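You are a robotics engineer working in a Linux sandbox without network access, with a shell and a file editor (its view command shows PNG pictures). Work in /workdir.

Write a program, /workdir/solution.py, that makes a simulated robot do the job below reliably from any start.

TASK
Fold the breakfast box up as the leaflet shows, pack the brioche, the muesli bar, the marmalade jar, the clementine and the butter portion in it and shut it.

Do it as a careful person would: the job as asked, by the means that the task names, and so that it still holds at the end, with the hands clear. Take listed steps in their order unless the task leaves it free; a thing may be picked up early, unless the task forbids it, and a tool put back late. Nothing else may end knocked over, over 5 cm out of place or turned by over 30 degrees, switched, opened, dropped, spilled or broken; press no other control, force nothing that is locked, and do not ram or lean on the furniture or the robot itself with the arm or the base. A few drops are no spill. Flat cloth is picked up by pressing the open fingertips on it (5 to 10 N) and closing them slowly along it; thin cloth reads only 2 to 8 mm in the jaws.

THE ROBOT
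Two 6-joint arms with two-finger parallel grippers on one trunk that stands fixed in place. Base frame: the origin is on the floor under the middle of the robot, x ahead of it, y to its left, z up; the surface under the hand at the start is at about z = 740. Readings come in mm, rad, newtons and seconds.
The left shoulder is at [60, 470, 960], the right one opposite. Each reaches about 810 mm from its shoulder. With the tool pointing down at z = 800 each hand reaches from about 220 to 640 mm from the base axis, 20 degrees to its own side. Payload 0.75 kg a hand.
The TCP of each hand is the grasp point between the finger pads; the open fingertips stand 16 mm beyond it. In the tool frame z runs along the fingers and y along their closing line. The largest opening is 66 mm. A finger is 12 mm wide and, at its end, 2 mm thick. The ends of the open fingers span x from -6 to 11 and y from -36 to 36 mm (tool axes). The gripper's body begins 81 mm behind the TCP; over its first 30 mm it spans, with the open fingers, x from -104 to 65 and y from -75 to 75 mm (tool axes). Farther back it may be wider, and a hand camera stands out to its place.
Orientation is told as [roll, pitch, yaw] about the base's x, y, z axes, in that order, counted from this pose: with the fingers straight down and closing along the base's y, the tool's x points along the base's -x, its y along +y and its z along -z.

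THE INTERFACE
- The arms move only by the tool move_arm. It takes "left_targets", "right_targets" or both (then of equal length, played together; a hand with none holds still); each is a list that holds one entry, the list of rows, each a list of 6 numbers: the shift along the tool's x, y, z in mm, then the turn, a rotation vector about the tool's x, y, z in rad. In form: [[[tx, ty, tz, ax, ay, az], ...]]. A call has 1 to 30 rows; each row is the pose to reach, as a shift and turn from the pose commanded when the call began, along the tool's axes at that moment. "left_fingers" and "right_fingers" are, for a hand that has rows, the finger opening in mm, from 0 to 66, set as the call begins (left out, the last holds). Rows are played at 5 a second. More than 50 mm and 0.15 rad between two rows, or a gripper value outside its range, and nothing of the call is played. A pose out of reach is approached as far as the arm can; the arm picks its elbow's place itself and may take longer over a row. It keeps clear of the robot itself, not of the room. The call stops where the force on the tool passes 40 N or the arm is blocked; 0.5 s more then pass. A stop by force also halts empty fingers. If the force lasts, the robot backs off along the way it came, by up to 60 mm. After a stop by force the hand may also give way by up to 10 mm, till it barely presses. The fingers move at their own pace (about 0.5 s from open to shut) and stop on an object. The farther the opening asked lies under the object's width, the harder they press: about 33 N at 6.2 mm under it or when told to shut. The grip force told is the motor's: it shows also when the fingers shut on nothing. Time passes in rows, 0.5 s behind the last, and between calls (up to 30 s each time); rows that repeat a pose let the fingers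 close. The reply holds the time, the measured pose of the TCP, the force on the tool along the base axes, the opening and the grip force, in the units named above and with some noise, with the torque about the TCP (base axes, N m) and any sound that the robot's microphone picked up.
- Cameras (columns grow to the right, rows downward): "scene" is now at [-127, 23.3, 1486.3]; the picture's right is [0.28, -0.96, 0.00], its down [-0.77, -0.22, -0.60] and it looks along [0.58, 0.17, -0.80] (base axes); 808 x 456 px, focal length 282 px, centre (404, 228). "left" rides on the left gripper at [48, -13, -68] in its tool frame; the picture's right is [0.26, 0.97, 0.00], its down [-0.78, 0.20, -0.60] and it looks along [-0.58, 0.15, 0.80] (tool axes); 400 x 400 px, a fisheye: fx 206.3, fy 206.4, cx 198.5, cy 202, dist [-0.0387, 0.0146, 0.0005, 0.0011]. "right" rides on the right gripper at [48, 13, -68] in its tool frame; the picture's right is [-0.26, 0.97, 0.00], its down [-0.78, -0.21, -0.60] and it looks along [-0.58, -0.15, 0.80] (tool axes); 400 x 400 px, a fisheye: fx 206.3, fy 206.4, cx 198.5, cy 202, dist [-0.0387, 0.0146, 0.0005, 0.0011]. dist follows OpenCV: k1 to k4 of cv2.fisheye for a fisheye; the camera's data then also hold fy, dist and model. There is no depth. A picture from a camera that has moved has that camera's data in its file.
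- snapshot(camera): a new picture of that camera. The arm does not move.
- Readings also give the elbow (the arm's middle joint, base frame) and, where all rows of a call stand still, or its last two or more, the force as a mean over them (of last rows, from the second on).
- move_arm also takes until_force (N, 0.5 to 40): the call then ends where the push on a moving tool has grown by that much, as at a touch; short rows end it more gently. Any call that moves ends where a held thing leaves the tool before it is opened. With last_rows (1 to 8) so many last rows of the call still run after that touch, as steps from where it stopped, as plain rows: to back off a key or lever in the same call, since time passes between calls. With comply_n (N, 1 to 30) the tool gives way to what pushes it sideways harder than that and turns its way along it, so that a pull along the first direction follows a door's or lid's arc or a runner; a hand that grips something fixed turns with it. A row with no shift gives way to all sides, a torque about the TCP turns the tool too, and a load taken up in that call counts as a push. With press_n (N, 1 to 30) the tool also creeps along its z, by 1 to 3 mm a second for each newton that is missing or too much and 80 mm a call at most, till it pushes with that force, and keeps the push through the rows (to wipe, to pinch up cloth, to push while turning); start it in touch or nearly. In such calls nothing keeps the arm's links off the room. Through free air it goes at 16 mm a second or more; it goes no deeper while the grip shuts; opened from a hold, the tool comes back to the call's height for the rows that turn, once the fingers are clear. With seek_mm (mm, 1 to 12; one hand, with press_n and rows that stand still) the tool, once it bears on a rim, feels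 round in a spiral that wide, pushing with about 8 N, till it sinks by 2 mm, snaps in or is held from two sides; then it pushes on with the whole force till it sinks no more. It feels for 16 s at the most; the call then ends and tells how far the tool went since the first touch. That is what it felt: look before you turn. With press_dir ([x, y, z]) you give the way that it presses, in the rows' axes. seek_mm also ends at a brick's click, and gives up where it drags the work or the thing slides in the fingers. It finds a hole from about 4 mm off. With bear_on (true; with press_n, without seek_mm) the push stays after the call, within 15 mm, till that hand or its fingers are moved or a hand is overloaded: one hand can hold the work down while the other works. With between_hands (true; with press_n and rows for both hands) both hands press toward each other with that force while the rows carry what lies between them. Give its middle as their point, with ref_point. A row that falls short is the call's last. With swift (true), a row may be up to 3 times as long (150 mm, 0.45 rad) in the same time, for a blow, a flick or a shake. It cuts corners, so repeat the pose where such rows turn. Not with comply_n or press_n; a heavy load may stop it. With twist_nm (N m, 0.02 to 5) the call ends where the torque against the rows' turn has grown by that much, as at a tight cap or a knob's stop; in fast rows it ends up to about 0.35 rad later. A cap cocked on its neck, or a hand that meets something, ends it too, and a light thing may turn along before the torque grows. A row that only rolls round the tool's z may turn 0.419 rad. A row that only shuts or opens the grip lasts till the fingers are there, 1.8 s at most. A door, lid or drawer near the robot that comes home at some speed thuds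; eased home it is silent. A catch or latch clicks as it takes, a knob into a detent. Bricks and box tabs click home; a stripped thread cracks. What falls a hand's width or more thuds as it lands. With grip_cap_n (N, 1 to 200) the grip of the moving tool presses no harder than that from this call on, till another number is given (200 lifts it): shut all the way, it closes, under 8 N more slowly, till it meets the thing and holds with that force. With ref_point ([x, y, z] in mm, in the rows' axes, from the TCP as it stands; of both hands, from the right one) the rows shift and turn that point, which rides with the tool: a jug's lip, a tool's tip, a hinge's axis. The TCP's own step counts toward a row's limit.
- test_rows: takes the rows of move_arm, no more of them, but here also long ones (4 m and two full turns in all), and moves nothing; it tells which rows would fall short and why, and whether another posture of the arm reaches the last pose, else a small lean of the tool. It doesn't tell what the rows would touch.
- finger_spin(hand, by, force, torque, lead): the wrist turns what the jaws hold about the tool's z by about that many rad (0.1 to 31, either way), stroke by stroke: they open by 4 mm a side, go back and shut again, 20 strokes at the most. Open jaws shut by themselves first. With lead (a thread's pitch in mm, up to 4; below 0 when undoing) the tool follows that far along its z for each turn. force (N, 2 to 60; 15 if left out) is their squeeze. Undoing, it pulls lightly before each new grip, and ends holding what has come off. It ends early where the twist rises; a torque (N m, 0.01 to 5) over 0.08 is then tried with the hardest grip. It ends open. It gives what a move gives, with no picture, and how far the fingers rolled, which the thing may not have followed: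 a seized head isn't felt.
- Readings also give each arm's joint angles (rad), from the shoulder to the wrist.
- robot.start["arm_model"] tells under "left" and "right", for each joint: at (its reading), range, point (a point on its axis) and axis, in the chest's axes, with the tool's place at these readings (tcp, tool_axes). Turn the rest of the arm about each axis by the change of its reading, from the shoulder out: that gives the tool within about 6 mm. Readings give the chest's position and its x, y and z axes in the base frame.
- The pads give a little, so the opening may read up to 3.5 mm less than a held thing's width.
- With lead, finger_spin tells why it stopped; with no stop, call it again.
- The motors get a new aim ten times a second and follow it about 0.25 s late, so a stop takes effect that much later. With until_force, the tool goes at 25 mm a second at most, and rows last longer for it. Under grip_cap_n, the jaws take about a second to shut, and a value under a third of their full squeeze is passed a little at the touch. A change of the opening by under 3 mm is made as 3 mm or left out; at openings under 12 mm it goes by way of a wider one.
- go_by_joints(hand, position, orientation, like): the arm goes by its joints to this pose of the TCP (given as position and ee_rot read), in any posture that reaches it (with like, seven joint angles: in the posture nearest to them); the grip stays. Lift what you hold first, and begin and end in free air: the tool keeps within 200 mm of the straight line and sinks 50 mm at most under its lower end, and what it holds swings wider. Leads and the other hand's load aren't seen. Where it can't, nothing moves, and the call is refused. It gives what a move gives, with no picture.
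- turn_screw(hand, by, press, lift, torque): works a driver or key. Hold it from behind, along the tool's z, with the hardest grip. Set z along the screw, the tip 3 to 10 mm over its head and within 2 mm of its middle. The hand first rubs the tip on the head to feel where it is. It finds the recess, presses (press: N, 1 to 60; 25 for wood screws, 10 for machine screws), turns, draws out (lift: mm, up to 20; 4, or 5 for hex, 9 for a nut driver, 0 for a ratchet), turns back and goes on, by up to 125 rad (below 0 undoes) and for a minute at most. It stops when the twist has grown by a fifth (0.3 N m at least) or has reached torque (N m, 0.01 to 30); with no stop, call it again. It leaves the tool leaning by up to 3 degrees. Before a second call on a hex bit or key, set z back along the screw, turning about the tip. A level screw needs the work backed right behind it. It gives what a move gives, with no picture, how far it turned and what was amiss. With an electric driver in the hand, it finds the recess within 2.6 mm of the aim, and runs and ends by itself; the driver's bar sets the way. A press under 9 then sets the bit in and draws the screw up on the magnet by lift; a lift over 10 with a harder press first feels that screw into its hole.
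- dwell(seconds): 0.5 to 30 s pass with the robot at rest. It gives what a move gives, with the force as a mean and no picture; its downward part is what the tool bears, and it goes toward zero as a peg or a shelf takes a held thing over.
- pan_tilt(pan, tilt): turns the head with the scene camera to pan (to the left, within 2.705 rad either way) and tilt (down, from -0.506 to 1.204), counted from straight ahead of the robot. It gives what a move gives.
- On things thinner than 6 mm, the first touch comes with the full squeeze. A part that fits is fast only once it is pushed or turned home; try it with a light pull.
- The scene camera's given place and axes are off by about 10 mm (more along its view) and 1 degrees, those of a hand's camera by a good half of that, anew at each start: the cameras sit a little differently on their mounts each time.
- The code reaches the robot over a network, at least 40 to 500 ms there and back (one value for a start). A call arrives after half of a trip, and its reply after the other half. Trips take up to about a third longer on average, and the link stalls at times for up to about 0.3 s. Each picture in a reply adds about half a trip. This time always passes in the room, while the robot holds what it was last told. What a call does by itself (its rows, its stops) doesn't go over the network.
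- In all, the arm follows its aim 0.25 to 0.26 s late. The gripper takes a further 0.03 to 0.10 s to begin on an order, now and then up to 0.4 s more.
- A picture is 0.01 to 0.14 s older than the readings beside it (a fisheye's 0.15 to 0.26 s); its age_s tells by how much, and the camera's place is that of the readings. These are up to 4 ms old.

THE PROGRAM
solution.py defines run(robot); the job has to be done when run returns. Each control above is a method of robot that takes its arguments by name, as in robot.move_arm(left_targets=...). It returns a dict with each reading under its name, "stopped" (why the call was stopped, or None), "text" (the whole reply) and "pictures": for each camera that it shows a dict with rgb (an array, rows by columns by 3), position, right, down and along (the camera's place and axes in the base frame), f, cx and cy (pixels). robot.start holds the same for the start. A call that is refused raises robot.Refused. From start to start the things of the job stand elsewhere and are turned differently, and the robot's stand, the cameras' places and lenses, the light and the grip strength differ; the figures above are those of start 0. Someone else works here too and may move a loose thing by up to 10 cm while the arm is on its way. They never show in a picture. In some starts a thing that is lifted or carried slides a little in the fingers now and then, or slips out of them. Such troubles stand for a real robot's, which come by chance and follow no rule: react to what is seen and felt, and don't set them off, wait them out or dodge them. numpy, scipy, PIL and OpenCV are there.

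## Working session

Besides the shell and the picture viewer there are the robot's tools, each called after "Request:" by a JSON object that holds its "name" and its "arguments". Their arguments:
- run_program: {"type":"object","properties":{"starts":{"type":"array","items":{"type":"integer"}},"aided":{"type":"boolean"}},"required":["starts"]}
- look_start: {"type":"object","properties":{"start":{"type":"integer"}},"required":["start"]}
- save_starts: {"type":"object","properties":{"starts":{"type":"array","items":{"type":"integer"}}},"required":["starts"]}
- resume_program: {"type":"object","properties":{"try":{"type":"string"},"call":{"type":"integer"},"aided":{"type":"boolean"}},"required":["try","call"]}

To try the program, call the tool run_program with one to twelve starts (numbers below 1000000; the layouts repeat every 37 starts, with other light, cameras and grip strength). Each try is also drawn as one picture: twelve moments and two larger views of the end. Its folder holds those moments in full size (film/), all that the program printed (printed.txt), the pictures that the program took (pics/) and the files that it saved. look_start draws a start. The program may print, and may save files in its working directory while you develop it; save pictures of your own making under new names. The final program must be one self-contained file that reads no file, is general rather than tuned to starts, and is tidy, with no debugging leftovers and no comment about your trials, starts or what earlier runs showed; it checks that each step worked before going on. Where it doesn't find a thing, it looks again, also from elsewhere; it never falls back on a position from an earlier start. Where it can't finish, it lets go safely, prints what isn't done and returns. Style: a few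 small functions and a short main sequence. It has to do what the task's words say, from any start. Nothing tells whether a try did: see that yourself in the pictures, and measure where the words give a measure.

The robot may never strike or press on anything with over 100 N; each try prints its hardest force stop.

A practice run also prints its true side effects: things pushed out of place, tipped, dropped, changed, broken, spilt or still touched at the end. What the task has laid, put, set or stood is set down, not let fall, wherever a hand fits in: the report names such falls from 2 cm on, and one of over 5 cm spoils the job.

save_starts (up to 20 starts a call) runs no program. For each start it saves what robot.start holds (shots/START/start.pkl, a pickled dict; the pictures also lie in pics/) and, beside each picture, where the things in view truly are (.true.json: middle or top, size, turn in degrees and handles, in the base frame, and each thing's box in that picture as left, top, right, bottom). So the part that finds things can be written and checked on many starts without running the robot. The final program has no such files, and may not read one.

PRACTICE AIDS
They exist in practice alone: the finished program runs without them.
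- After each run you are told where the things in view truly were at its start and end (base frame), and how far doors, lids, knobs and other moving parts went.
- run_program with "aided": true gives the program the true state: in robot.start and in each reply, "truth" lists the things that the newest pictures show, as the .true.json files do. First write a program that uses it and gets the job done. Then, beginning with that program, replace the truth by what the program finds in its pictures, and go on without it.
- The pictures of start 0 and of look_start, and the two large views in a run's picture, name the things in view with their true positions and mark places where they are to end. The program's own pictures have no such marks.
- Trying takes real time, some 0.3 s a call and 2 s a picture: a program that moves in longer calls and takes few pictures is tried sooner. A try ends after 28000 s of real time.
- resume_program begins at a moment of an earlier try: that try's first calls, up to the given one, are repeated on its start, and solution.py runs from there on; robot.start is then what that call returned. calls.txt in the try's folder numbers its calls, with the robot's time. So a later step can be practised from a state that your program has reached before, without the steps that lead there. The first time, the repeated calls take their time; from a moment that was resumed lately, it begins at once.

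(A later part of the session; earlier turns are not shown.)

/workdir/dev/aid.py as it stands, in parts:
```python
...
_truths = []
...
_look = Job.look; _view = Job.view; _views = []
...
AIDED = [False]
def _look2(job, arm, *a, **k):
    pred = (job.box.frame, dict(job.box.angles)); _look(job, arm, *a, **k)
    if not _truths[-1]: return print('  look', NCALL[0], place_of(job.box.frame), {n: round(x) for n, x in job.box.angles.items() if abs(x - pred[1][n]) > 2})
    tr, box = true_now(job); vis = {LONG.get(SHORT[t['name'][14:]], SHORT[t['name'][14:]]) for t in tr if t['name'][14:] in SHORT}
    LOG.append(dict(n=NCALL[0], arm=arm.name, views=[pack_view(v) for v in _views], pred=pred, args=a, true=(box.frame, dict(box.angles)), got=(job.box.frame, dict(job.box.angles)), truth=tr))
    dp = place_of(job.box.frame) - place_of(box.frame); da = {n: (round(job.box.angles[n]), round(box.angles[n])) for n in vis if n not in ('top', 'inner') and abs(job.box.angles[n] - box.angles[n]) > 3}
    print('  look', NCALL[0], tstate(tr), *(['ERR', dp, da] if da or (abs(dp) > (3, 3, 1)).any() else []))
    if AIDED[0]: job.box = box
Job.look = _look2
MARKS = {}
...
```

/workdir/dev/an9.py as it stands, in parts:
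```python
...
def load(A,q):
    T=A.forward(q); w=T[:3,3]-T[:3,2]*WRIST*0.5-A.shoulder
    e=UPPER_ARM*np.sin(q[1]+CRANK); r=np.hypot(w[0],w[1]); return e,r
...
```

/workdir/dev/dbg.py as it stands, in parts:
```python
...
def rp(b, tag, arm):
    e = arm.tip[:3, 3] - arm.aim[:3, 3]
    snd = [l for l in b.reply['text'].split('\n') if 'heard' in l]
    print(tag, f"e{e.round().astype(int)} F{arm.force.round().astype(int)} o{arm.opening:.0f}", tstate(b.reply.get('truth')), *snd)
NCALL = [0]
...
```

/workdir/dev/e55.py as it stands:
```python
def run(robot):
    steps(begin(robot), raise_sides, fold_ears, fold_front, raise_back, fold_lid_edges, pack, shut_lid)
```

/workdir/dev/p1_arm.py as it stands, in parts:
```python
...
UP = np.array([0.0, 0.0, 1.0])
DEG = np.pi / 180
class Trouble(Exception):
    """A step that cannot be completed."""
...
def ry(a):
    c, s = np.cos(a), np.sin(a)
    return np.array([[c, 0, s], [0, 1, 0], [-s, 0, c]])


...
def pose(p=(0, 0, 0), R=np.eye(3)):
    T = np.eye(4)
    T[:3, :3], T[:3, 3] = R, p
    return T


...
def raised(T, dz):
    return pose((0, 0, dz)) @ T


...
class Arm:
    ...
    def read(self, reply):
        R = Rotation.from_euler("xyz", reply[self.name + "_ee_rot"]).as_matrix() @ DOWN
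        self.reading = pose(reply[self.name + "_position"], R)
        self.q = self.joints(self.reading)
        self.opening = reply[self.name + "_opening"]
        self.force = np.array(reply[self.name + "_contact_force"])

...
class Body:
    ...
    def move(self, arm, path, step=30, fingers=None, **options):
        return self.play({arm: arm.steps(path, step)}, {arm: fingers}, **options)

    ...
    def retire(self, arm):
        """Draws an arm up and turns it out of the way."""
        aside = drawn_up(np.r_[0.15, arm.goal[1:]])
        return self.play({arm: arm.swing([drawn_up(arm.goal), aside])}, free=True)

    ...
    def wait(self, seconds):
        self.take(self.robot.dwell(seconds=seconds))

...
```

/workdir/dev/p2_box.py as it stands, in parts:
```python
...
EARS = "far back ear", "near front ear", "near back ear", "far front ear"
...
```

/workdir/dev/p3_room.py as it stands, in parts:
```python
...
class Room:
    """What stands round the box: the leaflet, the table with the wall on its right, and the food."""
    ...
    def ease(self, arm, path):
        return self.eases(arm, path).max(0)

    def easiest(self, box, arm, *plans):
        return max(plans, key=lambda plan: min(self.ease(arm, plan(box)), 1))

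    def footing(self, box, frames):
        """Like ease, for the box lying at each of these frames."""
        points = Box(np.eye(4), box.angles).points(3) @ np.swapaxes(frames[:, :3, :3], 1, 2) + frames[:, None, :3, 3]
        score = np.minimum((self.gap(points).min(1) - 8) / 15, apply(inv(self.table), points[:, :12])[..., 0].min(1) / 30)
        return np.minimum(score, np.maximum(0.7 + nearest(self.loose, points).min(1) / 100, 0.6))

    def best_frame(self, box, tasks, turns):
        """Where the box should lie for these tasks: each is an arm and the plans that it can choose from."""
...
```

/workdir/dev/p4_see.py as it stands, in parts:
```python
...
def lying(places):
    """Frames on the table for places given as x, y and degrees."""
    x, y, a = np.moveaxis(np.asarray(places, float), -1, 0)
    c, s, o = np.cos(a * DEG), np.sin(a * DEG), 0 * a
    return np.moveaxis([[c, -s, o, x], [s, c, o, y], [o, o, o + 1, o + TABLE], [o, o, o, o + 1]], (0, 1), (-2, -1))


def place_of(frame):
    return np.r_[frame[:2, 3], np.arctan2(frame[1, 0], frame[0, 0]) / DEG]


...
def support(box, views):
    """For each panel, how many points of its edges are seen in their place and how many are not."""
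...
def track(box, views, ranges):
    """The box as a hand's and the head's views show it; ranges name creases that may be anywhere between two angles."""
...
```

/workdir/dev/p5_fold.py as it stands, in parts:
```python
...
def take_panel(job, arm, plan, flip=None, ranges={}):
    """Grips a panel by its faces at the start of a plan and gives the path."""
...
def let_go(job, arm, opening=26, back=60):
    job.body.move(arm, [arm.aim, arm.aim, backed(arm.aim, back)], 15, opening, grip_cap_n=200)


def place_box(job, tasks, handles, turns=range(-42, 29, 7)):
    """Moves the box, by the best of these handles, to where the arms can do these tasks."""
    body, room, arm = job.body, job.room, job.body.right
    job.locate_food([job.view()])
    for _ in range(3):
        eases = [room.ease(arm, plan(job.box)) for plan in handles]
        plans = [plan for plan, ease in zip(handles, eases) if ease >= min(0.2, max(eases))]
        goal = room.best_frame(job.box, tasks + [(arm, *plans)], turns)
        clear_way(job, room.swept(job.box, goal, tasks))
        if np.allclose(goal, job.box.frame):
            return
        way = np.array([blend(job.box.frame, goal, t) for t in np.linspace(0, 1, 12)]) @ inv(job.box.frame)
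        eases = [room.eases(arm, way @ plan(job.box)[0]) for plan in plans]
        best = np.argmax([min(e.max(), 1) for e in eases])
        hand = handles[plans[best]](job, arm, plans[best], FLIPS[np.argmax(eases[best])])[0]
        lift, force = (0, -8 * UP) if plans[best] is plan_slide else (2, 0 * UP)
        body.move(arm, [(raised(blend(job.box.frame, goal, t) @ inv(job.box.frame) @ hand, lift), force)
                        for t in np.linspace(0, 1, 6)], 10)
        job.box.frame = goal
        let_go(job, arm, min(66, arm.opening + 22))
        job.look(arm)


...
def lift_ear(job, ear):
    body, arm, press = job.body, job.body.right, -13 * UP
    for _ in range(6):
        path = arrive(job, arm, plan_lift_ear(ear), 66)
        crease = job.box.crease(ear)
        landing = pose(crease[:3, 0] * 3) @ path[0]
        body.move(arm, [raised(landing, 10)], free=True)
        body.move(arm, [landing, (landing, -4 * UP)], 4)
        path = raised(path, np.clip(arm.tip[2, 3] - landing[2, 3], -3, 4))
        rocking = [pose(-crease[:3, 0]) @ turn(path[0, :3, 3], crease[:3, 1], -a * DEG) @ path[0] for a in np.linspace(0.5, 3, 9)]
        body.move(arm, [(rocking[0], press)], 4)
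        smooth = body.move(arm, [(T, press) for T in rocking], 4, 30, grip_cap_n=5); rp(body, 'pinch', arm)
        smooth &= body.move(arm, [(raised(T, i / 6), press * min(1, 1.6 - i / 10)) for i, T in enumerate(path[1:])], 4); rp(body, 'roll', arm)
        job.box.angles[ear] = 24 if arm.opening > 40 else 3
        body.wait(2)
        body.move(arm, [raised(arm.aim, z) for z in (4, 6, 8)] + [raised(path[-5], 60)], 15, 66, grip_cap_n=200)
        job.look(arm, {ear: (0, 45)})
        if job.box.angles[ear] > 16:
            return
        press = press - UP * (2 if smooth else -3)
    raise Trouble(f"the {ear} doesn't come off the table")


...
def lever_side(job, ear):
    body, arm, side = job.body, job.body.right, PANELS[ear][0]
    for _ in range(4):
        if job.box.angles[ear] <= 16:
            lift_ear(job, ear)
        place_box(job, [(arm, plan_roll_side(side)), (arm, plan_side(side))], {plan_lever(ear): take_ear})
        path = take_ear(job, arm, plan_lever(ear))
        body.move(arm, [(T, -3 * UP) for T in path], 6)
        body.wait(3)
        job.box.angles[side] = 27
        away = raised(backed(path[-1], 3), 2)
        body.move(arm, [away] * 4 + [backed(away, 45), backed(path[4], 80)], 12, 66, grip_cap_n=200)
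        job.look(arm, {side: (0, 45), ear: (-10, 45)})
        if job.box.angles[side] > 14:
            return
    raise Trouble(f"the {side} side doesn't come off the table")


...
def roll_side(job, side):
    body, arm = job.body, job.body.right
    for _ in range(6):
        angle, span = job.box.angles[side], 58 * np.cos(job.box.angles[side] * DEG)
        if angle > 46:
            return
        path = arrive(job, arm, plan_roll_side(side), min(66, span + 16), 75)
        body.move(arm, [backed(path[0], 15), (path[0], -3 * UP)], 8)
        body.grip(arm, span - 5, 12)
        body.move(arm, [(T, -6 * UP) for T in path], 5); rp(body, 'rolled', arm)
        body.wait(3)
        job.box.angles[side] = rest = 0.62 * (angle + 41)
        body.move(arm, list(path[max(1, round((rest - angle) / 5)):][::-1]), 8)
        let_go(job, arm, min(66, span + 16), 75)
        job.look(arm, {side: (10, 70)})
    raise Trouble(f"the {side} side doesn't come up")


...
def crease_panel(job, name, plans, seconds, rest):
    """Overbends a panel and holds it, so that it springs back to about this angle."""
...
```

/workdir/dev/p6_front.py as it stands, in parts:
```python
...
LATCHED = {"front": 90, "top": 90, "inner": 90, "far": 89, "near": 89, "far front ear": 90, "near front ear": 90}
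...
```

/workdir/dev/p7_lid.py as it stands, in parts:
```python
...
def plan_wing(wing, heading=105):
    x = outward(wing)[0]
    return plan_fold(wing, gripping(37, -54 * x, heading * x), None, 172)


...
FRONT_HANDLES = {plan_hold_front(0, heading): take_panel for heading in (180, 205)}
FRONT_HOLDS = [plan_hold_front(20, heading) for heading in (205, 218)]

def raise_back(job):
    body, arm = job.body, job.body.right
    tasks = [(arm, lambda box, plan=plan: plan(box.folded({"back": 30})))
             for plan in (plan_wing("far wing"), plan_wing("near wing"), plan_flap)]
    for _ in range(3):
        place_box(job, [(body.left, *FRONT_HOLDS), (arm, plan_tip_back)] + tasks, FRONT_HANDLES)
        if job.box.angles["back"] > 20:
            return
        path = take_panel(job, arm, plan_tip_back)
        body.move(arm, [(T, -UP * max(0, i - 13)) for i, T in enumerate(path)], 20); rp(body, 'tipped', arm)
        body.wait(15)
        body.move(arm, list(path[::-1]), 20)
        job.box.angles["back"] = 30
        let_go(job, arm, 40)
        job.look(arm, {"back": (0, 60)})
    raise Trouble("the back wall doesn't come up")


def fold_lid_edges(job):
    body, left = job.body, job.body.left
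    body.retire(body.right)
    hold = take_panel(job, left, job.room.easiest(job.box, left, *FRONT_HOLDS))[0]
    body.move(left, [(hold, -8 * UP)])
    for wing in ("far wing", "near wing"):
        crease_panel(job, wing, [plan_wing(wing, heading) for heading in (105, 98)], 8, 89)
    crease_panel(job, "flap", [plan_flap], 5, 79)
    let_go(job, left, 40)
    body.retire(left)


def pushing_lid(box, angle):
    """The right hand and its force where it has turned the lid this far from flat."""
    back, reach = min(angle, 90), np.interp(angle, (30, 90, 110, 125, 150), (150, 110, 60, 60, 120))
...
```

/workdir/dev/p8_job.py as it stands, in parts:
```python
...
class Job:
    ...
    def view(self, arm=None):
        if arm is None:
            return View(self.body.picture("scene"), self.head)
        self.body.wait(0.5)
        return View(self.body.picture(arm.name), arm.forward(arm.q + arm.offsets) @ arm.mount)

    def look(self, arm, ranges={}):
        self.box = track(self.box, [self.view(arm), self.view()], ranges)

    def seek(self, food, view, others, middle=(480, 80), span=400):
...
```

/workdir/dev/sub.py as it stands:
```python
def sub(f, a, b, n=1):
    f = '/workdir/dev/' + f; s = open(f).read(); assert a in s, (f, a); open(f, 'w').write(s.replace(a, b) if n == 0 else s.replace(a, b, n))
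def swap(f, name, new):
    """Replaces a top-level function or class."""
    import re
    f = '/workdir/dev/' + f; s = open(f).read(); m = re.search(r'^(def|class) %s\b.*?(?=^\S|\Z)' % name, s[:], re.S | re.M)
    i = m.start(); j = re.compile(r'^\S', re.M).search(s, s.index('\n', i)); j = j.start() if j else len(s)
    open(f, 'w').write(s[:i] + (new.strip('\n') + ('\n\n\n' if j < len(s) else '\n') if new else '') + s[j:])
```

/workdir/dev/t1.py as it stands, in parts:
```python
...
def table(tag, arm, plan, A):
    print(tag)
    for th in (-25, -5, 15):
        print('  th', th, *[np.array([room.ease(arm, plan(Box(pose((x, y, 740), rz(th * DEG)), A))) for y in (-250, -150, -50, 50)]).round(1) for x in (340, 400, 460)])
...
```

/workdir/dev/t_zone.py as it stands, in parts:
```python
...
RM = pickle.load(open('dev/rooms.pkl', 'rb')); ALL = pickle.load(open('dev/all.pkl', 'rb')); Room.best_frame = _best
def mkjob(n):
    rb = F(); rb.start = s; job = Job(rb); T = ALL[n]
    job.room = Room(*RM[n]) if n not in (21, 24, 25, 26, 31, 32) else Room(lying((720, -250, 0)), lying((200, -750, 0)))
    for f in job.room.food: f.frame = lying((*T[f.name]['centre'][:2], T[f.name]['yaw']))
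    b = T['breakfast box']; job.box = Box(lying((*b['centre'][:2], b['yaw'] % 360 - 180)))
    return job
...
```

```bash
cd /workdir; cat dev/sub.py; cat dev/off.py; cat > /tmp/ed.py <<'E'
import sys; sys.path.insert(0,'/workdir/dev')
from sub import *
sub('p8_job.py','''        self.box = track(self.box, [self.view(arm), self.view()], ranges)
''','''        """Finds the box in the views of a hand and the head. Tells whether it is seen to lie on the table."""
        views = [self.view(arm), self.view()]
        self.box = track(self.box, views, ranges)
        seen, missed = support(self.box, views)
        return missed.sum() < 0.85 * seen.sum()
''')
sub('p5_fold.py','''def place_box(''','''def look_back(job, arm, ranges={}):
    """Looks at the box from a hand that has let go of it. If it hangs on a fingertip, it is lowered and rocked free."""
    box, clear = job.box, arm.aim
    for rock in (12, 16, 20):
        if job.look(arm, ranges):
            return
        job.body.move(arm, [raised(clear, -35) @ pose(R=ry(a * rock * DEG)) for a in (0, 1, -1, 1, -1, 0)] + [clear], 10); rp(job.body, 'ROCKED', arm)
        job.box = box
    job.look(arm, ranges)


def place_box(''')
sub('p5_fold.py','''arm.opening + 22))
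        job.look(arm)''','''arm.opening + 22))
        look_back(job, arm)''')
sub('p5_fold.py','job.look(arm, {ear: (0, 45)})','look_back(job, arm, {ear: (0, 45)})')
sub('p5_fold.py','job.look(arm, {side: (0, 45), ear: (-10, 45)})','look_back(job, arm, {side: (0, 45), ear: (-10, 45)})')
sub('p5_fold.py','job.look(arm, {side: (10, 70)})','look_back(job, arm, {side: (10, 70)})')
sub('aid.py','''pred = (job.box.frame, dict(job.box.angles)); _look(job, arm, *a, **k)
    if not _truths[-1]: return print('  look', NCALL[0], place_of(job.box.frame), {n: round(x) for n, x in job.box.angles.items() if abs(x - pred[1][n]) > 2})''','''pred = (job.box.frame, dict(job.box.angles)); ok = _look(job, arm, *a, **k)
    if not _truths[-1]: print('  look', NCALL[0], place_of(job.box.frame), {n: round(x) for n, x in job.box.angles.items() if abs(x - pred[1][n]) > 2}, ok); return ok''')
sub('aid.py','''    if AIDED[0]: job.box = box
''','''    if not ok: print('  !! poor fit')
    return ok
''')
swap('p7_lid.py','raise_back','''def raise_back(job):
    body, arm = job.body, job.body.right
    for _ in range(3):
        if job.box.angles["back"] > 20:
            return
        place_box(job, [(arm, plan_tip_back)], FRONT_HANDLES)
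        path = take_panel(job, arm, plan_tip_back)
        body.move(arm, [(T, -UP * max(0, i - 13)) for i, T in enumerate(path)], 20); rp(body, 'tipped', arm)
        body.wait(15)
        body.move(arm, list(path[::-1]), 20)
        job.box.angles["back"] = 30
        let_go(job, arm, 40)
        job.look(arm, {"back": (0, 60)})
    raise Trouble("the back wall doesn't come up")
''')
swap('p7_lid.py','fold_lid_edges','''def fold_lid_edges(job):
    body, left, right = job.body, job.body.left, job.body.right
    edges = [(wing, [plan_wing(wing, heading) for heading in (105, 98)], 8, 89) for wing in ("far wing", "near wing")]
    for name, plans, seconds, rest in edges + [("flap", [plan_flap], 5, 79)]:
        if name in job.creased:
            continue
        place_box(job, [(left, *FRONT_HOLDS), (right, plans[0])], FRONT_HANDLES)
        body.retire(right)
        hold = take_panel(job, left, job.room.easiest(job.box, left, *FRONT_HOLDS))[0]
        body.move(left, [(hold, -8 * UP)])
        crease_panel(job, name, plans, seconds, rest)
        let_go(job, left, 40)
        body.retire(left)
''')
E
python /tmp/ed.py; ./mk dev/e55.py; cat dev/t_zone.py
```

```text
def sub(f, a, b, n=1):
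    f = '/workdir/dev/' + f; s = open(f).read(); assert a in s, (f, a); open(f, 'w').write(s.replace(a, b) if n == 0 else s.replace(a, b, n))
def swap(f, name, new):
    """Replaces a top-level function or class."""
    import re
    f = '/workdir/dev/' + f; s = open(f).read(); m = re.search(r'^(def|class) %s\b.*?(?=^\S|\Z)' % name, s[:], re.S | re.M)
    i = m.start(); j = re.compile(r'^\S', re.M).search(s, s.index('\n', i)); j = j.start() if j else len(s)
    open(f, 'w').write(s[:i] + (new.strip('\n') + ('\n\n\n' if j < len(s) else '\n') if new else '') + s[j:])
import sys
exec(open('solution.py').read())
s = pickle.load(open('shots/26/start.pkl', 'rb')); L, R = Arm('left', s), Arm('right', s)
class F: pass
def mkroom(leaf, edge, foody):
    room = Room(pose((leaf, -300, 740)), pose((edge, min(-700, foody - 800), 740)))
    f = F(); f.frame, f.size = pose((420, foody + 30, 760)), np.array([400, 60, 40.]); room.food['x'] = f
    return room
ROOMS = [(690, 225, 100), (545, 225, 0), (600, 225, -40), (720, 280, -100)]
B0 = pose((400, -230, 740), rz(-10 * DEG))
def entry(run, n): return [e for e in pickle.load(open(f'runs/{run}/log.pkl', 'rb'))['log'] if e['n'] == n][0]
def overlay(view, boxes, k=2, crop=None):
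    im = cv2.resize(np.asarray(view.lens['rgb']), None, fx=k, fy=k, interpolation=cv2.INTER_CUBIC)
    for b, c in zip(boxes, ((0, 255, 0), (255, 0, 0), (0, 80, 255))):
        P = (view.project(contours(b, view)[2]) + .5) * k - .5
        for p in P: cv2.circle(im, tuple(np.clip(p, -9, 5000).round().astype(int).tolist()), 1, c, -1)
    if 'dist' not in view.lens:
        x, y = np.clip(P.mean(0).astype(int) - 400, 0, np.array(im.shape[1::-1]) - 800); im = im[y:y + 800, x:x + 800]
    return im
def show(*ims): cv2.imwrite('/tmp/o.png', np.hstack(ims)[..., ::-1])
exec(open(sys.argv[1]).read()) if len(sys.argv) > 1 else exec(sys.stdin.read())
import os
RM = pickle.load(open('dev/rooms.pkl', 'rb')); ALL = pickle.load(open('dev/all.pkl', 'rb')); Room.best_frame = _best
def mkjob(n):
    rb = F(); rb.start = s; job = Job(rb); T = ALL[n]
    job.room = Room(*RM[n]) if n not in (21, 24, 25, 26, 31, 32) else Room(lying((720, -250, 0)), lying((200, -750, 0)))
    for f in job.room.food: f.frame = lying((*T[f.name]['centre'][:2], T[f.name]['yaw']))
    b = T['breakfast box']; job.box = Box(lying((*b['centre'][:2], b['yaw'] % 360 - 180)))
    return job
def stages(job):
    L, R = job.body.arms; A = job.box.angles; TU = range(-42, 29, 7)
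    yield [(R, *map(plan_lift_ear, EARS)), (R, plan_slide)], place_of(job.box.frame)[2:]
    ear = max(EARS, key=lambda ear: min(1, job.room.ease(R, plan_lift_ear(ear)(job.box)))); side = PANELS[ear][0]; A[ear] = 25
    yield [(R, plan_roll_side(side)), (R, plan_side(side)), (R, plan_lever(ear))], TU
    A[ear] = -5; A[side] = 85; second = 'far' if side == 'near' else 'near'; ears = [e for e in EARS if second in e]
    yield [(R, *map(plan_lift_ear, ears)), (R, *map(plan_lever, ears)), (R, plan_roll_side(second)), (R, plan_side(second)), (R, *side_handles(side))], TU
    A[second] = 85
    yield [(L, plan_pin)] + [(R, plan_ear(e)) for e in EARS], TU
    A.update(dict.fromkeys(EARS, 87))
    yield [(L, plan_plough), (R, plan_steady), (R, plan_press(-75)), (R, plan_press(40))], TU
    A.update(front=90, top=90, inner=90)
    yield [(L, *FRONT_HOLDS), (R, plan_tip_back)] + [(R, lambda box, plan=plan: plan(box.folded({"back": 30}))) for plan in (plan_wing("far wing"), plan_wing("near wing"), plan_flap)], TU
if 'Z' in os.environ:
  for n in eval(os.environ.get('N', 'range(37)')):
    job = mkjob(n); foods = job.room.food; job.room.food = []; o = []; hit = set()
    for tasks, turns in stages(job):
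        job.box.frame = job.room.best_frame(job.box, tasks, turns)
        e = min([job.room.footing(job.box, job.box.frame[None])[0]] + [max(job.room.ease(a, p(job.box)) for p in ps) for a, *ps in tasks])
        P = np.concatenate([np.linspace(P, np.roll(P, 1, 0), 6).reshape(-1, 3) for P in map(job.box.outline, PANELS)])
        hit |= {f.name[:2] for f in foods if f.gap(P).min() < 10}
        o.append('%d,%d,%d:%.1f' % (*place_of(job.box.frame).round(), e))
    print(n, 'edge', apply(job.room.table, (250, 1220, 0))[1].round(), *o[3:], '| min early', min(float(x.split(':')[1]) for x in o[:3]), len(hit), flush=True)
```

```bash
cd /workdir; cat > dev/t_wing.py <<'E'
exec(open('dev/t_zone.py').read())
import glob
for n in range(37):
    job = mkjob(n); job.room.food = []
    g = sorted(glob.glob(f'runs/11[14]_start{n}/log.pkl'))
    if g: job.room = Room(*pickle.load(open(g[-1], 'rb'))['room'])
    L, R = job.body.arms; A = job.box.angles; A.update(LATCHED); A.update(dict.fromkeys(EARS, 87)); job.box.frame = lying((400, -150, 0)); o = []
    for tasks in ([(R, plan_tip_back)], [(L, *FRONT_HOLDS), (R, plan_wing('far wing'))], [(L, *FRONT_HOLDS), (R, plan_wing('near wing'))], [(L, *FRONT_HOLDS), (R, plan_flap)]):
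        old = job.box.frame
        job.box.frame = job.room.best_frame(job.box, tasks + [(R, *FRONT_HANDLES)], range(-42, 29, 7))
        e = min([job.room.footing(job.box, job.box.frame[None])[0]] + [max(job.room.ease(a, p(job.box)) for p in ps) for a, *ps in tasks]); A['back'] = 30
        o.append(('%d,%d,%d' % tuple(place_of(job.box.frame).round()) if not np.allclose(old, job.box.frame) else '=') + ':%.1f' % e)
    print(n, *o, flush=True)
E
time python dev/off.py dev/t_wing.py
```

```text
0 =:2.3 =:1.3 395,-140,7:1.2 =:1.2
1 =:1.7 =:1.3 395,-140,7:1.2 =:1.2
2 =:2.3 =:1.3 395,-140,7:1.2 =:1.2
3 =:2.3 =:1.3 395,-140,7:1.2 =:1.2
4 =:2.3 =:1.3 395,-140,7:1.2 =:0.8
5 =:2.3 =:1.3 395,-140,7:1.2 =:1.2
6 =:0.9 =:0.9 395,-140,7:1.1 =:1.1
7 =:1.1 =:1.1 395,-140,7:1.2 =:1.2
8 =:2.3 =:1.3 395,-140,7:1.2 =:1.2
9 380,-160,0:1.2 365,-160,0:1.2 365,-140,14:1.0 =:1.0
10 365,-140,-7:1.2 =:1.2 365,-140,7:0.2 350,-140,7:1.0
11 =:2.3 380,-140,0:1.0 395,-140,7:1.2 395,-100,0:1.4
12 =:2.3 395,-120,0:1.7 395,-120,7:1.0 395,-80,0:1.1
13 =:2.3 =:1.3 395,-140,7:1.2 =:1.2
14 =:2.3 =:1.3 395,-140,7:1.2 =:1.2
15 =:2.3 =:1.3 395,-140,7:1.2 =:1.2
16 =:2.3 395,-100,0:1.4 395,-100,7:1.4 395,-60,7:1.1
17 =:2.3 =:1.3 395,-140,7:1.2 =:1.2
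18 380,-140,-7:1.0 380,-140,-14:2.1 365,-20,14:1.2 =:1.2
19 =:2.3 =:1.3 395,-140,7:1.2 =:1.2
20 =:2.3 =:1.3 395,-140,7:1.2 =:1.2
21 =:2.3 =:1.3 395,-140,7:1.2 =:1.2
22 =:2.3 =:1.3 395,-140,7:1.2 =:1.2
23 380,-160,0:1.6 365,-160,0:1.2 395,-140,7:1.2 =:1.2
24 =:1.2 395,-140,0:1.1 395,-140,7:1.2 395,-120,0:1.2
25 =:2.0 =:1.3 395,-140,7:1.2 =:1.2
26 =:1.9 395,-100,0:1.8 395,-100,7:1.4 380,-80,0:1.0
27 335,-160,-14:1.1 =:1.1 335,20,14:-0.2 335,-20,0:0.9
28 =:2.3 =:1.3 395,-140,7:1.2 =:1.2
29 =:2.3 =:1.3 395,-140,7:1.2 =:1.2
30 =:2.3 =:1.3 395,-140,7:1.2 =:1.2
31 =:2.3 =:1.3 395,-140,7:1.0 395,-100,0:1.2
32 =:2.3 =:1.3 395,-140,7:1.0 395,-100,0:1.2
33 335,-80,-7:0.5 =:0.7 320,-80,7:-1.6 335,-60,-7:0.7
34 320,-180,7:1.2 320,-200,-7:0.6 335,-160,14:-0.2 320,-160,0:0.2
35 =:2.3 =:1.3 395,-140,7:1.2 =:1.2
36 =:1.7 =:1.3 395,-140,7:1.2 =:1.2
real	0m34.459s
user	0m30.404s
sys	0m4.089s
```

```bash
cd /workdir; cat > /tmp/t.py <<'E'
exec(open('dev/t_zone.py').read())
for n in (10, 27, 33, 34): print(n, place_of(RM[n][0]), place_of(RM[n][1]), ALL[n]['breakfast box']['centre'])
E
python dev/off.py /tmp/t.py; ls shots/33 shots/33/pics; python -c "
import cv2, numpy as np, glob
ims=[cv2.imread(glob.glob(f'/workdir/shots/{n}/pics/*scene.png')[0])[40:400,150:808] for n in (27,33,34)]
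cv2.imwrite('/tmp/o.png', np.vstack(ims))"
```

```text
10 [ 533.3 -354.4   11.3] [  65.9 -874.9   -2.2] [264.0, -195.0, 741.0]
27 [ 535.6 -154.4  -30. ] [  64.  -803.3   -0.2] [444.0, -135.0, 741.0]
33 [ 466.7 -241.1    2.7] [ 269.9 -809.6    6. ] [360.0, -122.0, 741.0]
34 [ 451.1 -121.1   17.3] [  33.8 -808.    -0.2] [371.0, -163.0, 741.0]
shots/33:
pics
start.pkl

shots/33/pics:
000_left.json
000_left.png
000_left.true.json
000_right.json
000_right.png
000_right.true.json
000_scene.json
000_scene.png
000_scene.true.json
```

View /tmp/o.png

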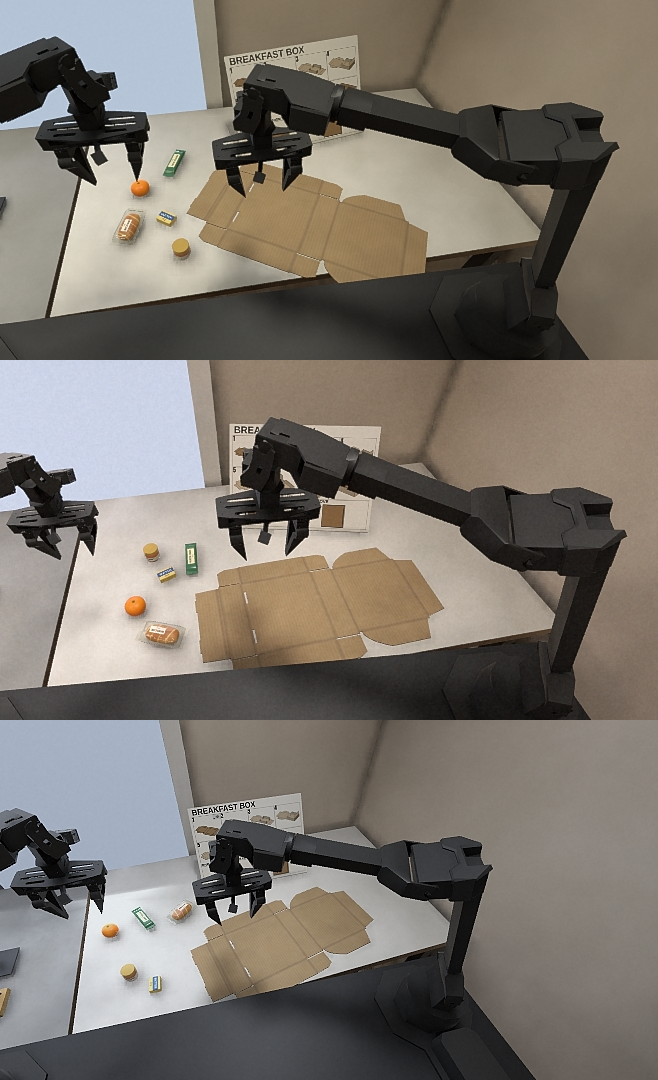

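```bash
cd /workdir; cat > /tmp/ed.py <<'E'
import sys; sys.path.insert(0,'/workdir/dev')
from sub import *
sub('p7_lid.py','''        if job.box.angles["back"] > 20:
            return
        place_box(job, [(arm, plan_tip_back)]''','''        place_box(job, [(arm, plan_tip_back)]''')
sub('p7_lid.py','''        job.look(arm, {"back": (0, 60)})
''','''        job.look(arm, {"back": (0, 60)})
        if job.box.angles["back"] > 20:
            return
''')
E
python /tmp/ed.py; ./mk dev/e55.py; python -m pyflakes solution.py 2>/dev/null | head
```

```text
(no output)
```

Request:
{"name": "run_program", "arguments": {"starts": [7,18,27,28,29,30,31,32,33,34,35,36], "aided": true}}

```text
start 7: the program ran to its end; ended at 1826 s after 719 calls; force stops 1, the hardest at 41 N; side effects: none; picture: runs/119_start7/film.png
truly, at the start (base frame, mm): breakfast box middle [435.0, -220.0, 741.0], turned -166.0 degrees; brioche middle [386.0, 236.0, 757.0], turned -118.0 degrees; breakfast box inside top [435.0, -221.0, 743.0], turned -166.0 degrees; muesli bar middle [514.0, 193.0, 749.0], turned 66.0 degrees; marmalade jar middle [598.0, 91.0, 760.0], turned 16.0 degrees; clementine middle [305.0, 34.0, 759.0], turned -4.0 degrees; butter portion middle [303.0, 155.0, 748.0], turned -69.0 degrees; breakfast box front wall middle [404.0, -98.0, 741.0], turned to -0.0 degrees (shut 90.0, open 0.0); breakfast box wall top middle [396.0, -66.0, 741.0], turned to -0.0 degrees (shut 90.0, open 0.0); breakfast box right front ear middle [278.0, -132.0, 741.0], turned to -0.0 degrees (shut 90.0, open 0.0); breakfast box right side middle [308.0, -251.0, 741.0], turned to 0.0 degrees (shut 90.0, open 0.0); breakfast box inner wall middle [388.0, -35.0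, 741.0], turned to -0.0 degrees (shut 90.0, open 0.0); breakfast box left front ear middle [531.0, -69.0, 741.0], turned to -0.0 degrees (shut 90.0, open 0.0); breakfast box left side middle [561.0, -188.0, 741.0], turned to 0.0 degrees (shut 90.0, open 0.0); breakfast box back wall middle [465.0, -342.0, 741.0], turned to -0.0 degrees (shut 90.0, open 0.0); breakfast box right back ear middle [338.0, -370.0, 741.0], turned to 0.0 degrees (shut 90.0, open 0.0)
truly, at the end (base frame, mm): breakfast box inside top [422.0, -187.0, 743.0], turned -180.0 degrees; breakfast box back wall middle [422.0, -283.0, 771.0], turned to 87.8 degrees (shut 90.0, open 0.0); breakfast box left back ear middle [494.0, -279.0, 771.0], turned to 89.5 degrees (shut 90.0, open 0.0); breakfast box right back ear middle [350.0, -279.0, 771.0], turned to 89.5 degrees (shut 90.0, open 0.0); name card middle [387.0, 580.0, 766.0], turned -83.0 degrees; breakfast box lid middle [422.0, -193.0, 798.0], turned to 92.8 degrees (shut 90.0, open 0.0); name card middle [339.0, 574.0, 766.0], turned -83.0 degrees; card holder middle [363.0, 577.0, 748.0], turned -83.0 degrees; breakfast box left lid wing middle [520.0, -189.0, 775.0], turned to 88.2 degrees (shut 90.0, open 0.0); breakfast box right lid wing middle [324.0, -189.0, 775.0], turned to 88.3 degrees (shut 90.0, open 0.0); hopper lid middle [500.0, 611.0, 756.0], turned -83.0 degrees; breakfast box left side middle [524.0, -186.0, 771.0], turned to 89.6 degrees (shut 90.0, open 0.0); breakfast box right side middle [320.0, -186.0, 771.0], turned to 89.6 degrees (shut 90.0, open 0.0); breakfast box wall top middle [422.0, -92.0, 800.0], turned to 80.4 degrees (shut 90.0, open 0.0); breakfast box lid flap middle [422.0, -100.0, 773.0], turned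 to 87.1 degrees (shut 90.0, open 0.0); breakfast box inner wall middle [422.0, -96.0, 772.0], turned to 98.8 degrees (shut 90.0, open 0.0)
truly, parts that move: breakfast box front wall turns from 90 (shut) to 0 (open) degrees: -0 at the start, -2.4 to 91.4 on the way, 89.6 at the end; breakfast box wall top turns from 90 (shut) to 0 (open) degrees: -0 at the start, -0.8 to 92.1 on the way, 80.4 at the end; breakfast box right front ear turns from 90 (shut) to 0 (open) degrees: -0 at the start, -22.1 to 149.2 on the way, 89.6 at the end; breakfast box right side turns from 90 (shut) to 0 (open) degrees: 0 at the start, 0 to 145.8 on the way, 89.6 at the end; breakfast box inner wall turns from 90 (shut) to 0 (open) degrees: -0 at the start, -0.6 to 120.7 on the way, 98.8 at the end; breakfast box left front ear turns from 90 (shut) to 0 (open) degrees: -0 at the start, -20.1 to 146.1 on the way, 89.6 at the end; breakfast box left side turns from 90 (shut) to 0 (open) degrees: 0 at the start, -0.7 to 145.1 on the way, 89.6 at the end; breakfast box back wall turns from 90 (shut) to 0 (open) degrees: -0 at the start, -1 to 88.1 on the way, 87.8 at the end

start 18: the program ran to its end; ended at 1399 s after 547 calls; force stops 1, the hardest at 40 N; side effects: none; picture: runs/119_start18/film.png
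truly, at the start (base frame, mm): breakfast box middle [370.0, -246.0, 741.0], turned 156.0 degrees; brioche middle [322.0, 50.0, 757.0], turned -106.0 degrees; breakfast box inside top [369.0, -247.0, 743.0], turned 156.0 degrees; muesli bar middle [396.0, 57.0, 749.0], turned -90.0 degrees; marmalade jar middle [471.0, 135.0, 760.0], turned -30.0 degrees; clementine middle [621.0, -82.0, 759.0], turned -126.0 degrees; butter portion middle [365.0, 205.0, 748.0], turned -7.0 degrees; breakfast box right side middle [251.0, -192.0, 741.0], turned to 0.0 degrees (shut 90.0, open 0.0); breakfast box back wall middle [318.0, -361.0, 741.0], turned to -0.0 degrees (shut 90.0, open 0.0); breakfast box front wall middle [422.0, -131.0, 741.0], turned to -0.0 degrees (shut 90.0, open 0.0); breakfast box right back ear middle [201.0, -304.0, 741.0], turned to 0.0 degrees (shut 90.0, open 0.0); breakfast box left side middle [489.0, -299.0, 741.0], turned to 0.0 degrees (shut 90.0, open 0.0); breakfast box right front ear middle [301.0, -80.0, 741.0], turned to -0.0 degrees (shut 90.0, open 0.0); breakfast box wall top middle [435.0, -102.0, 741.0], turned to -0.0 degrees (shut 90.0, open 0.0); breakfast box inner wall middle [448.0, -73.0, 741.0], turned to -0.0 degrees (shut 90.0, open 0.0); breakfast box left back ear middle [439.0, -411.0, 741.0], turned to 0.0 degrees (shut 90.0, open 0.0)
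truly, at the end (base frame, mm): breakfast box middle [404.0, -146.0, 741.0], turned 159.0 degrees; brioche middle [237.0, 34.0, 757.0], turned -105.0 degrees; breakfast box inside top [403.0, -148.0, 743.0], turned 159.0 degrees; muesli bar middle [534.0, 237.0, 749.0], turned 0.0 degrees; marmalade jar middle [272.0, 240.0, 760.0], turned 30.0 degrees; clementine middle [621.0, -82.0, 759.0], turned -126.0 degrees; butter portion middle [365.0, 205.0, 748.0], turned -7.0 degrees; breakfast box left lid wing middle [427.0, -421.0, 762.0], turned to 0.5 degrees (shut 90.0, open 0.0); leaflet middle [637.0, -374.0, 873.0], turned -101.0 degrees; name card middle [380.0, 524.0, 766.0], turned -94.0 degrees; breakfast box lid middle [316.0, -375.0, 761.0], turned to -2.2 degrees (shut 90.0, open 0.0); breakfast box left back ear middle [437.0, -261.0, 771.0], turned to 85.4 degrees (shut 90.0, open 0.0); breakfast box lid flap middle [275.0, -483.0, 774.0], turned to 0.2 degrees (shut 90.0, open 0.0); name card middle [332.0, 527.0, 766.0], turned -94.0 degrees; card holder middle [356.0, 526.0, 748.0], turned -94.0 degrees; hopper lid middle [497.0, 534.0, 756.0], turned -94.0 degrees
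truly, parts that move: breakfast box right side turns from 90 (shut) to 0 (open) degrees: 0 at the start, 0 to 147.7 on the way, 89.5 at the end; breakfast box back wall turns from 90 (shut) to 0 (open) degrees: -0 at the start, -0.4 to 90.6 on the way, 90.6 at the end; breakfast box front wall turns from 90 (shut) to 0 (open) degrees: -0 at the start, -3.6 to 90.6 on the way, 89.6 at the end; breakfast box right back ear turns from 90 (shut) to 0 (open) degrees: 0 at the start, -27.7 to 149.2 on the way, 86 at the end; breakfast box left side turns from 90 (shut) to 0 (open) degrees: 0 at the start, -0.1 to 146.2 on the way, 89.5 at the end; breakfast box right front ear turns from 90 (shut) to 0 (open) degrees: -0 at the start, -27.8 to 150.4 on the way, 89.6 at the end; breakfast box wall top turns from 90 (shut) to 0 (open) degrees: -0 at the start, -0.8 to 92.8 on the way, 77.9 at the end; breakfast box inner wall turns from 90 (shut) to 0 (open) degrees: -0 at the start, -0.6 to 113.8 on the way, 101.2 at the end

start 27: the program ran to its end; ended at 962 s after 467 calls; force stops 0; side effects: none; picture: runs/119_start27/film.png
truly, at the start (base frame, mm): breakfast box middle [444.0, -135.0, 741.0], turned 151.0 degrees; brioche middle [430.0, 244.0, 757.0], turned 165.0 degrees; breakfast box inside top [444.0, -136.0, 743.0], turned 151.0 degrees; muesli bar middle [661.0, 137.0, 749.0], turned 161.0 degrees; marmalade jar middle [343.0, 110.0, 760.0], turned 3.0 degrees; clementine middle [560.0, 228.0, 759.0], turned 159.0 degrees; butter portion middle [452.0, 152.0, 748.0], turned -124.0 degrees; breakfast box right side middle [330.0, -71.0, 741.0], turned to 0.0 degrees (shut 90.0, open 0.0); breakfast box right back ear middle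 [271.0, -178.0, 741.0], turned to 0.0 degrees (shut 90.0, open 0.0); breakfast box right front ear middle [390.0, 36.0, 741.0], turned to -0.0 degrees (shut 90.0, open 0.0); breakfast box back wall middle [383.0, -245.0, 741.0], turned to -0.0 degrees (shut 90.0, open 0.0); breakfast box right lid wing middle [218.0, -294.0, 741.0], turned to 0.0 degrees (shut 90.0, open 0.0); breakfast box front wall middle [506.0, -25.0, 741.0], turned to -0.0 degrees (shut 90.0, open 0.0); breakfast box wall top middle [522.0, 3.0, 741.0], turned to -0.0 degrees (shut 90.0, open 0.0); breakfast box lid middle [324.0, -350.0, 741.0], turned to 0.0 degrees (shut 90.0, open 0.0); breakfast box inner wall middle [537.0, 31.0, 741.0], turned to -0.0 degrees (shut 90.0, open 0.0)
truly, at the end (base frame, mm): breakfast box middle [461.0, -163.0, 742.0], turned 160.0 degrees; brioche middle [430.0, 244.0, 757.0], turned 165.0 degrees; breakfast box inside top [461.0, -165.0, 743.0], turned 160.0 degrees; muesli bar middle [661.0, 137.0, 749.0], turned 161.0 degrees; marmalade jar middle [343.0, 110.0, 760.0], turned 3.0 degrees; clementine middle [560.0, 228.0, 759.0], turned 159.0 degrees; butter portion middle [452.0, 152.0, 748.0], turned -124.0 degrees; breakfast box left back ear middle [500.0, -279.0, 774.0], turned to 85.9 degrees (shut 90.0, open 0.0); breakfast box lid middle [375.0, -394.0, 741.0], turned to 0.0 degrees (shut 90.0, open 0.0); breakfast box left lid wing middle [486.0, -439.0, 742.0], turned to 0.6 degrees (shut 90.0, open 0.0); breakfast box lid flap middle [335.0, -503.0, 742.0], turned to 0.0 degrees (shut 90.0, open 0.0); breakfast box back wall middle [417.0, -281.0, 741.0], turned to -0.0 degrees (shut 90.0, open 0.0); breakfast box right back ear middle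 [348.0, -223.0, 779.0], turned to 85.2 degrees (shut 90.0, open 0.0); name card middle [416.0, 626.0, 766.0], turned -88.0 degrees; name card middle [368.0, 624.0, 766.0], turned -88.0 degrees; breakfast box right lid wing middle [262.0, -356.0, 742.0], turned to 0.3 degrees (shut 90.0, open 0.0)
truly, parts that move: breakfast box right side turns from 90 (shut) to 0 (open) degrees: 0 at the start, -0.1 to 146.1 on the way, 68.2 at the end; breakfast box right back ear turns from 90 (shut) to 0 (open) degrees: 0 at the start, -23.3 to 149.5 on the way, 85.2 at the end; breakfast box right front ear turns from 90 (shut) to 0 (open) degrees: -0 at the start, -24.1 to 149.6 on the way, 86.8 at the end; breakfast box back wall turns from 90 (shut) to 0 (open) degrees: -0 at the start, -0.9 to 0.3 on the way, -0 at the end; breakfast box right lid wing turns from 90 (shut) to 0 (open) degrees: 0 at the start, 0 to 0.3 on the way, 0.3 at the end; breakfast box front wall turns from 90 (shut) to 0 (open) degrees: -0 at the start, -0.8 to 0.9 on the way, 0.2 at the end; breakfast box wall top turns from 90 (shut) to 0 (open) degrees: -0 at the start, -0.2 to 1.2 on the way, 0.5 at the end; breakfast box lid turns from 90 (shut) to 0 (open) degrees: 0 at the start, -0.3 to 0.1 on the way, 0 at the end

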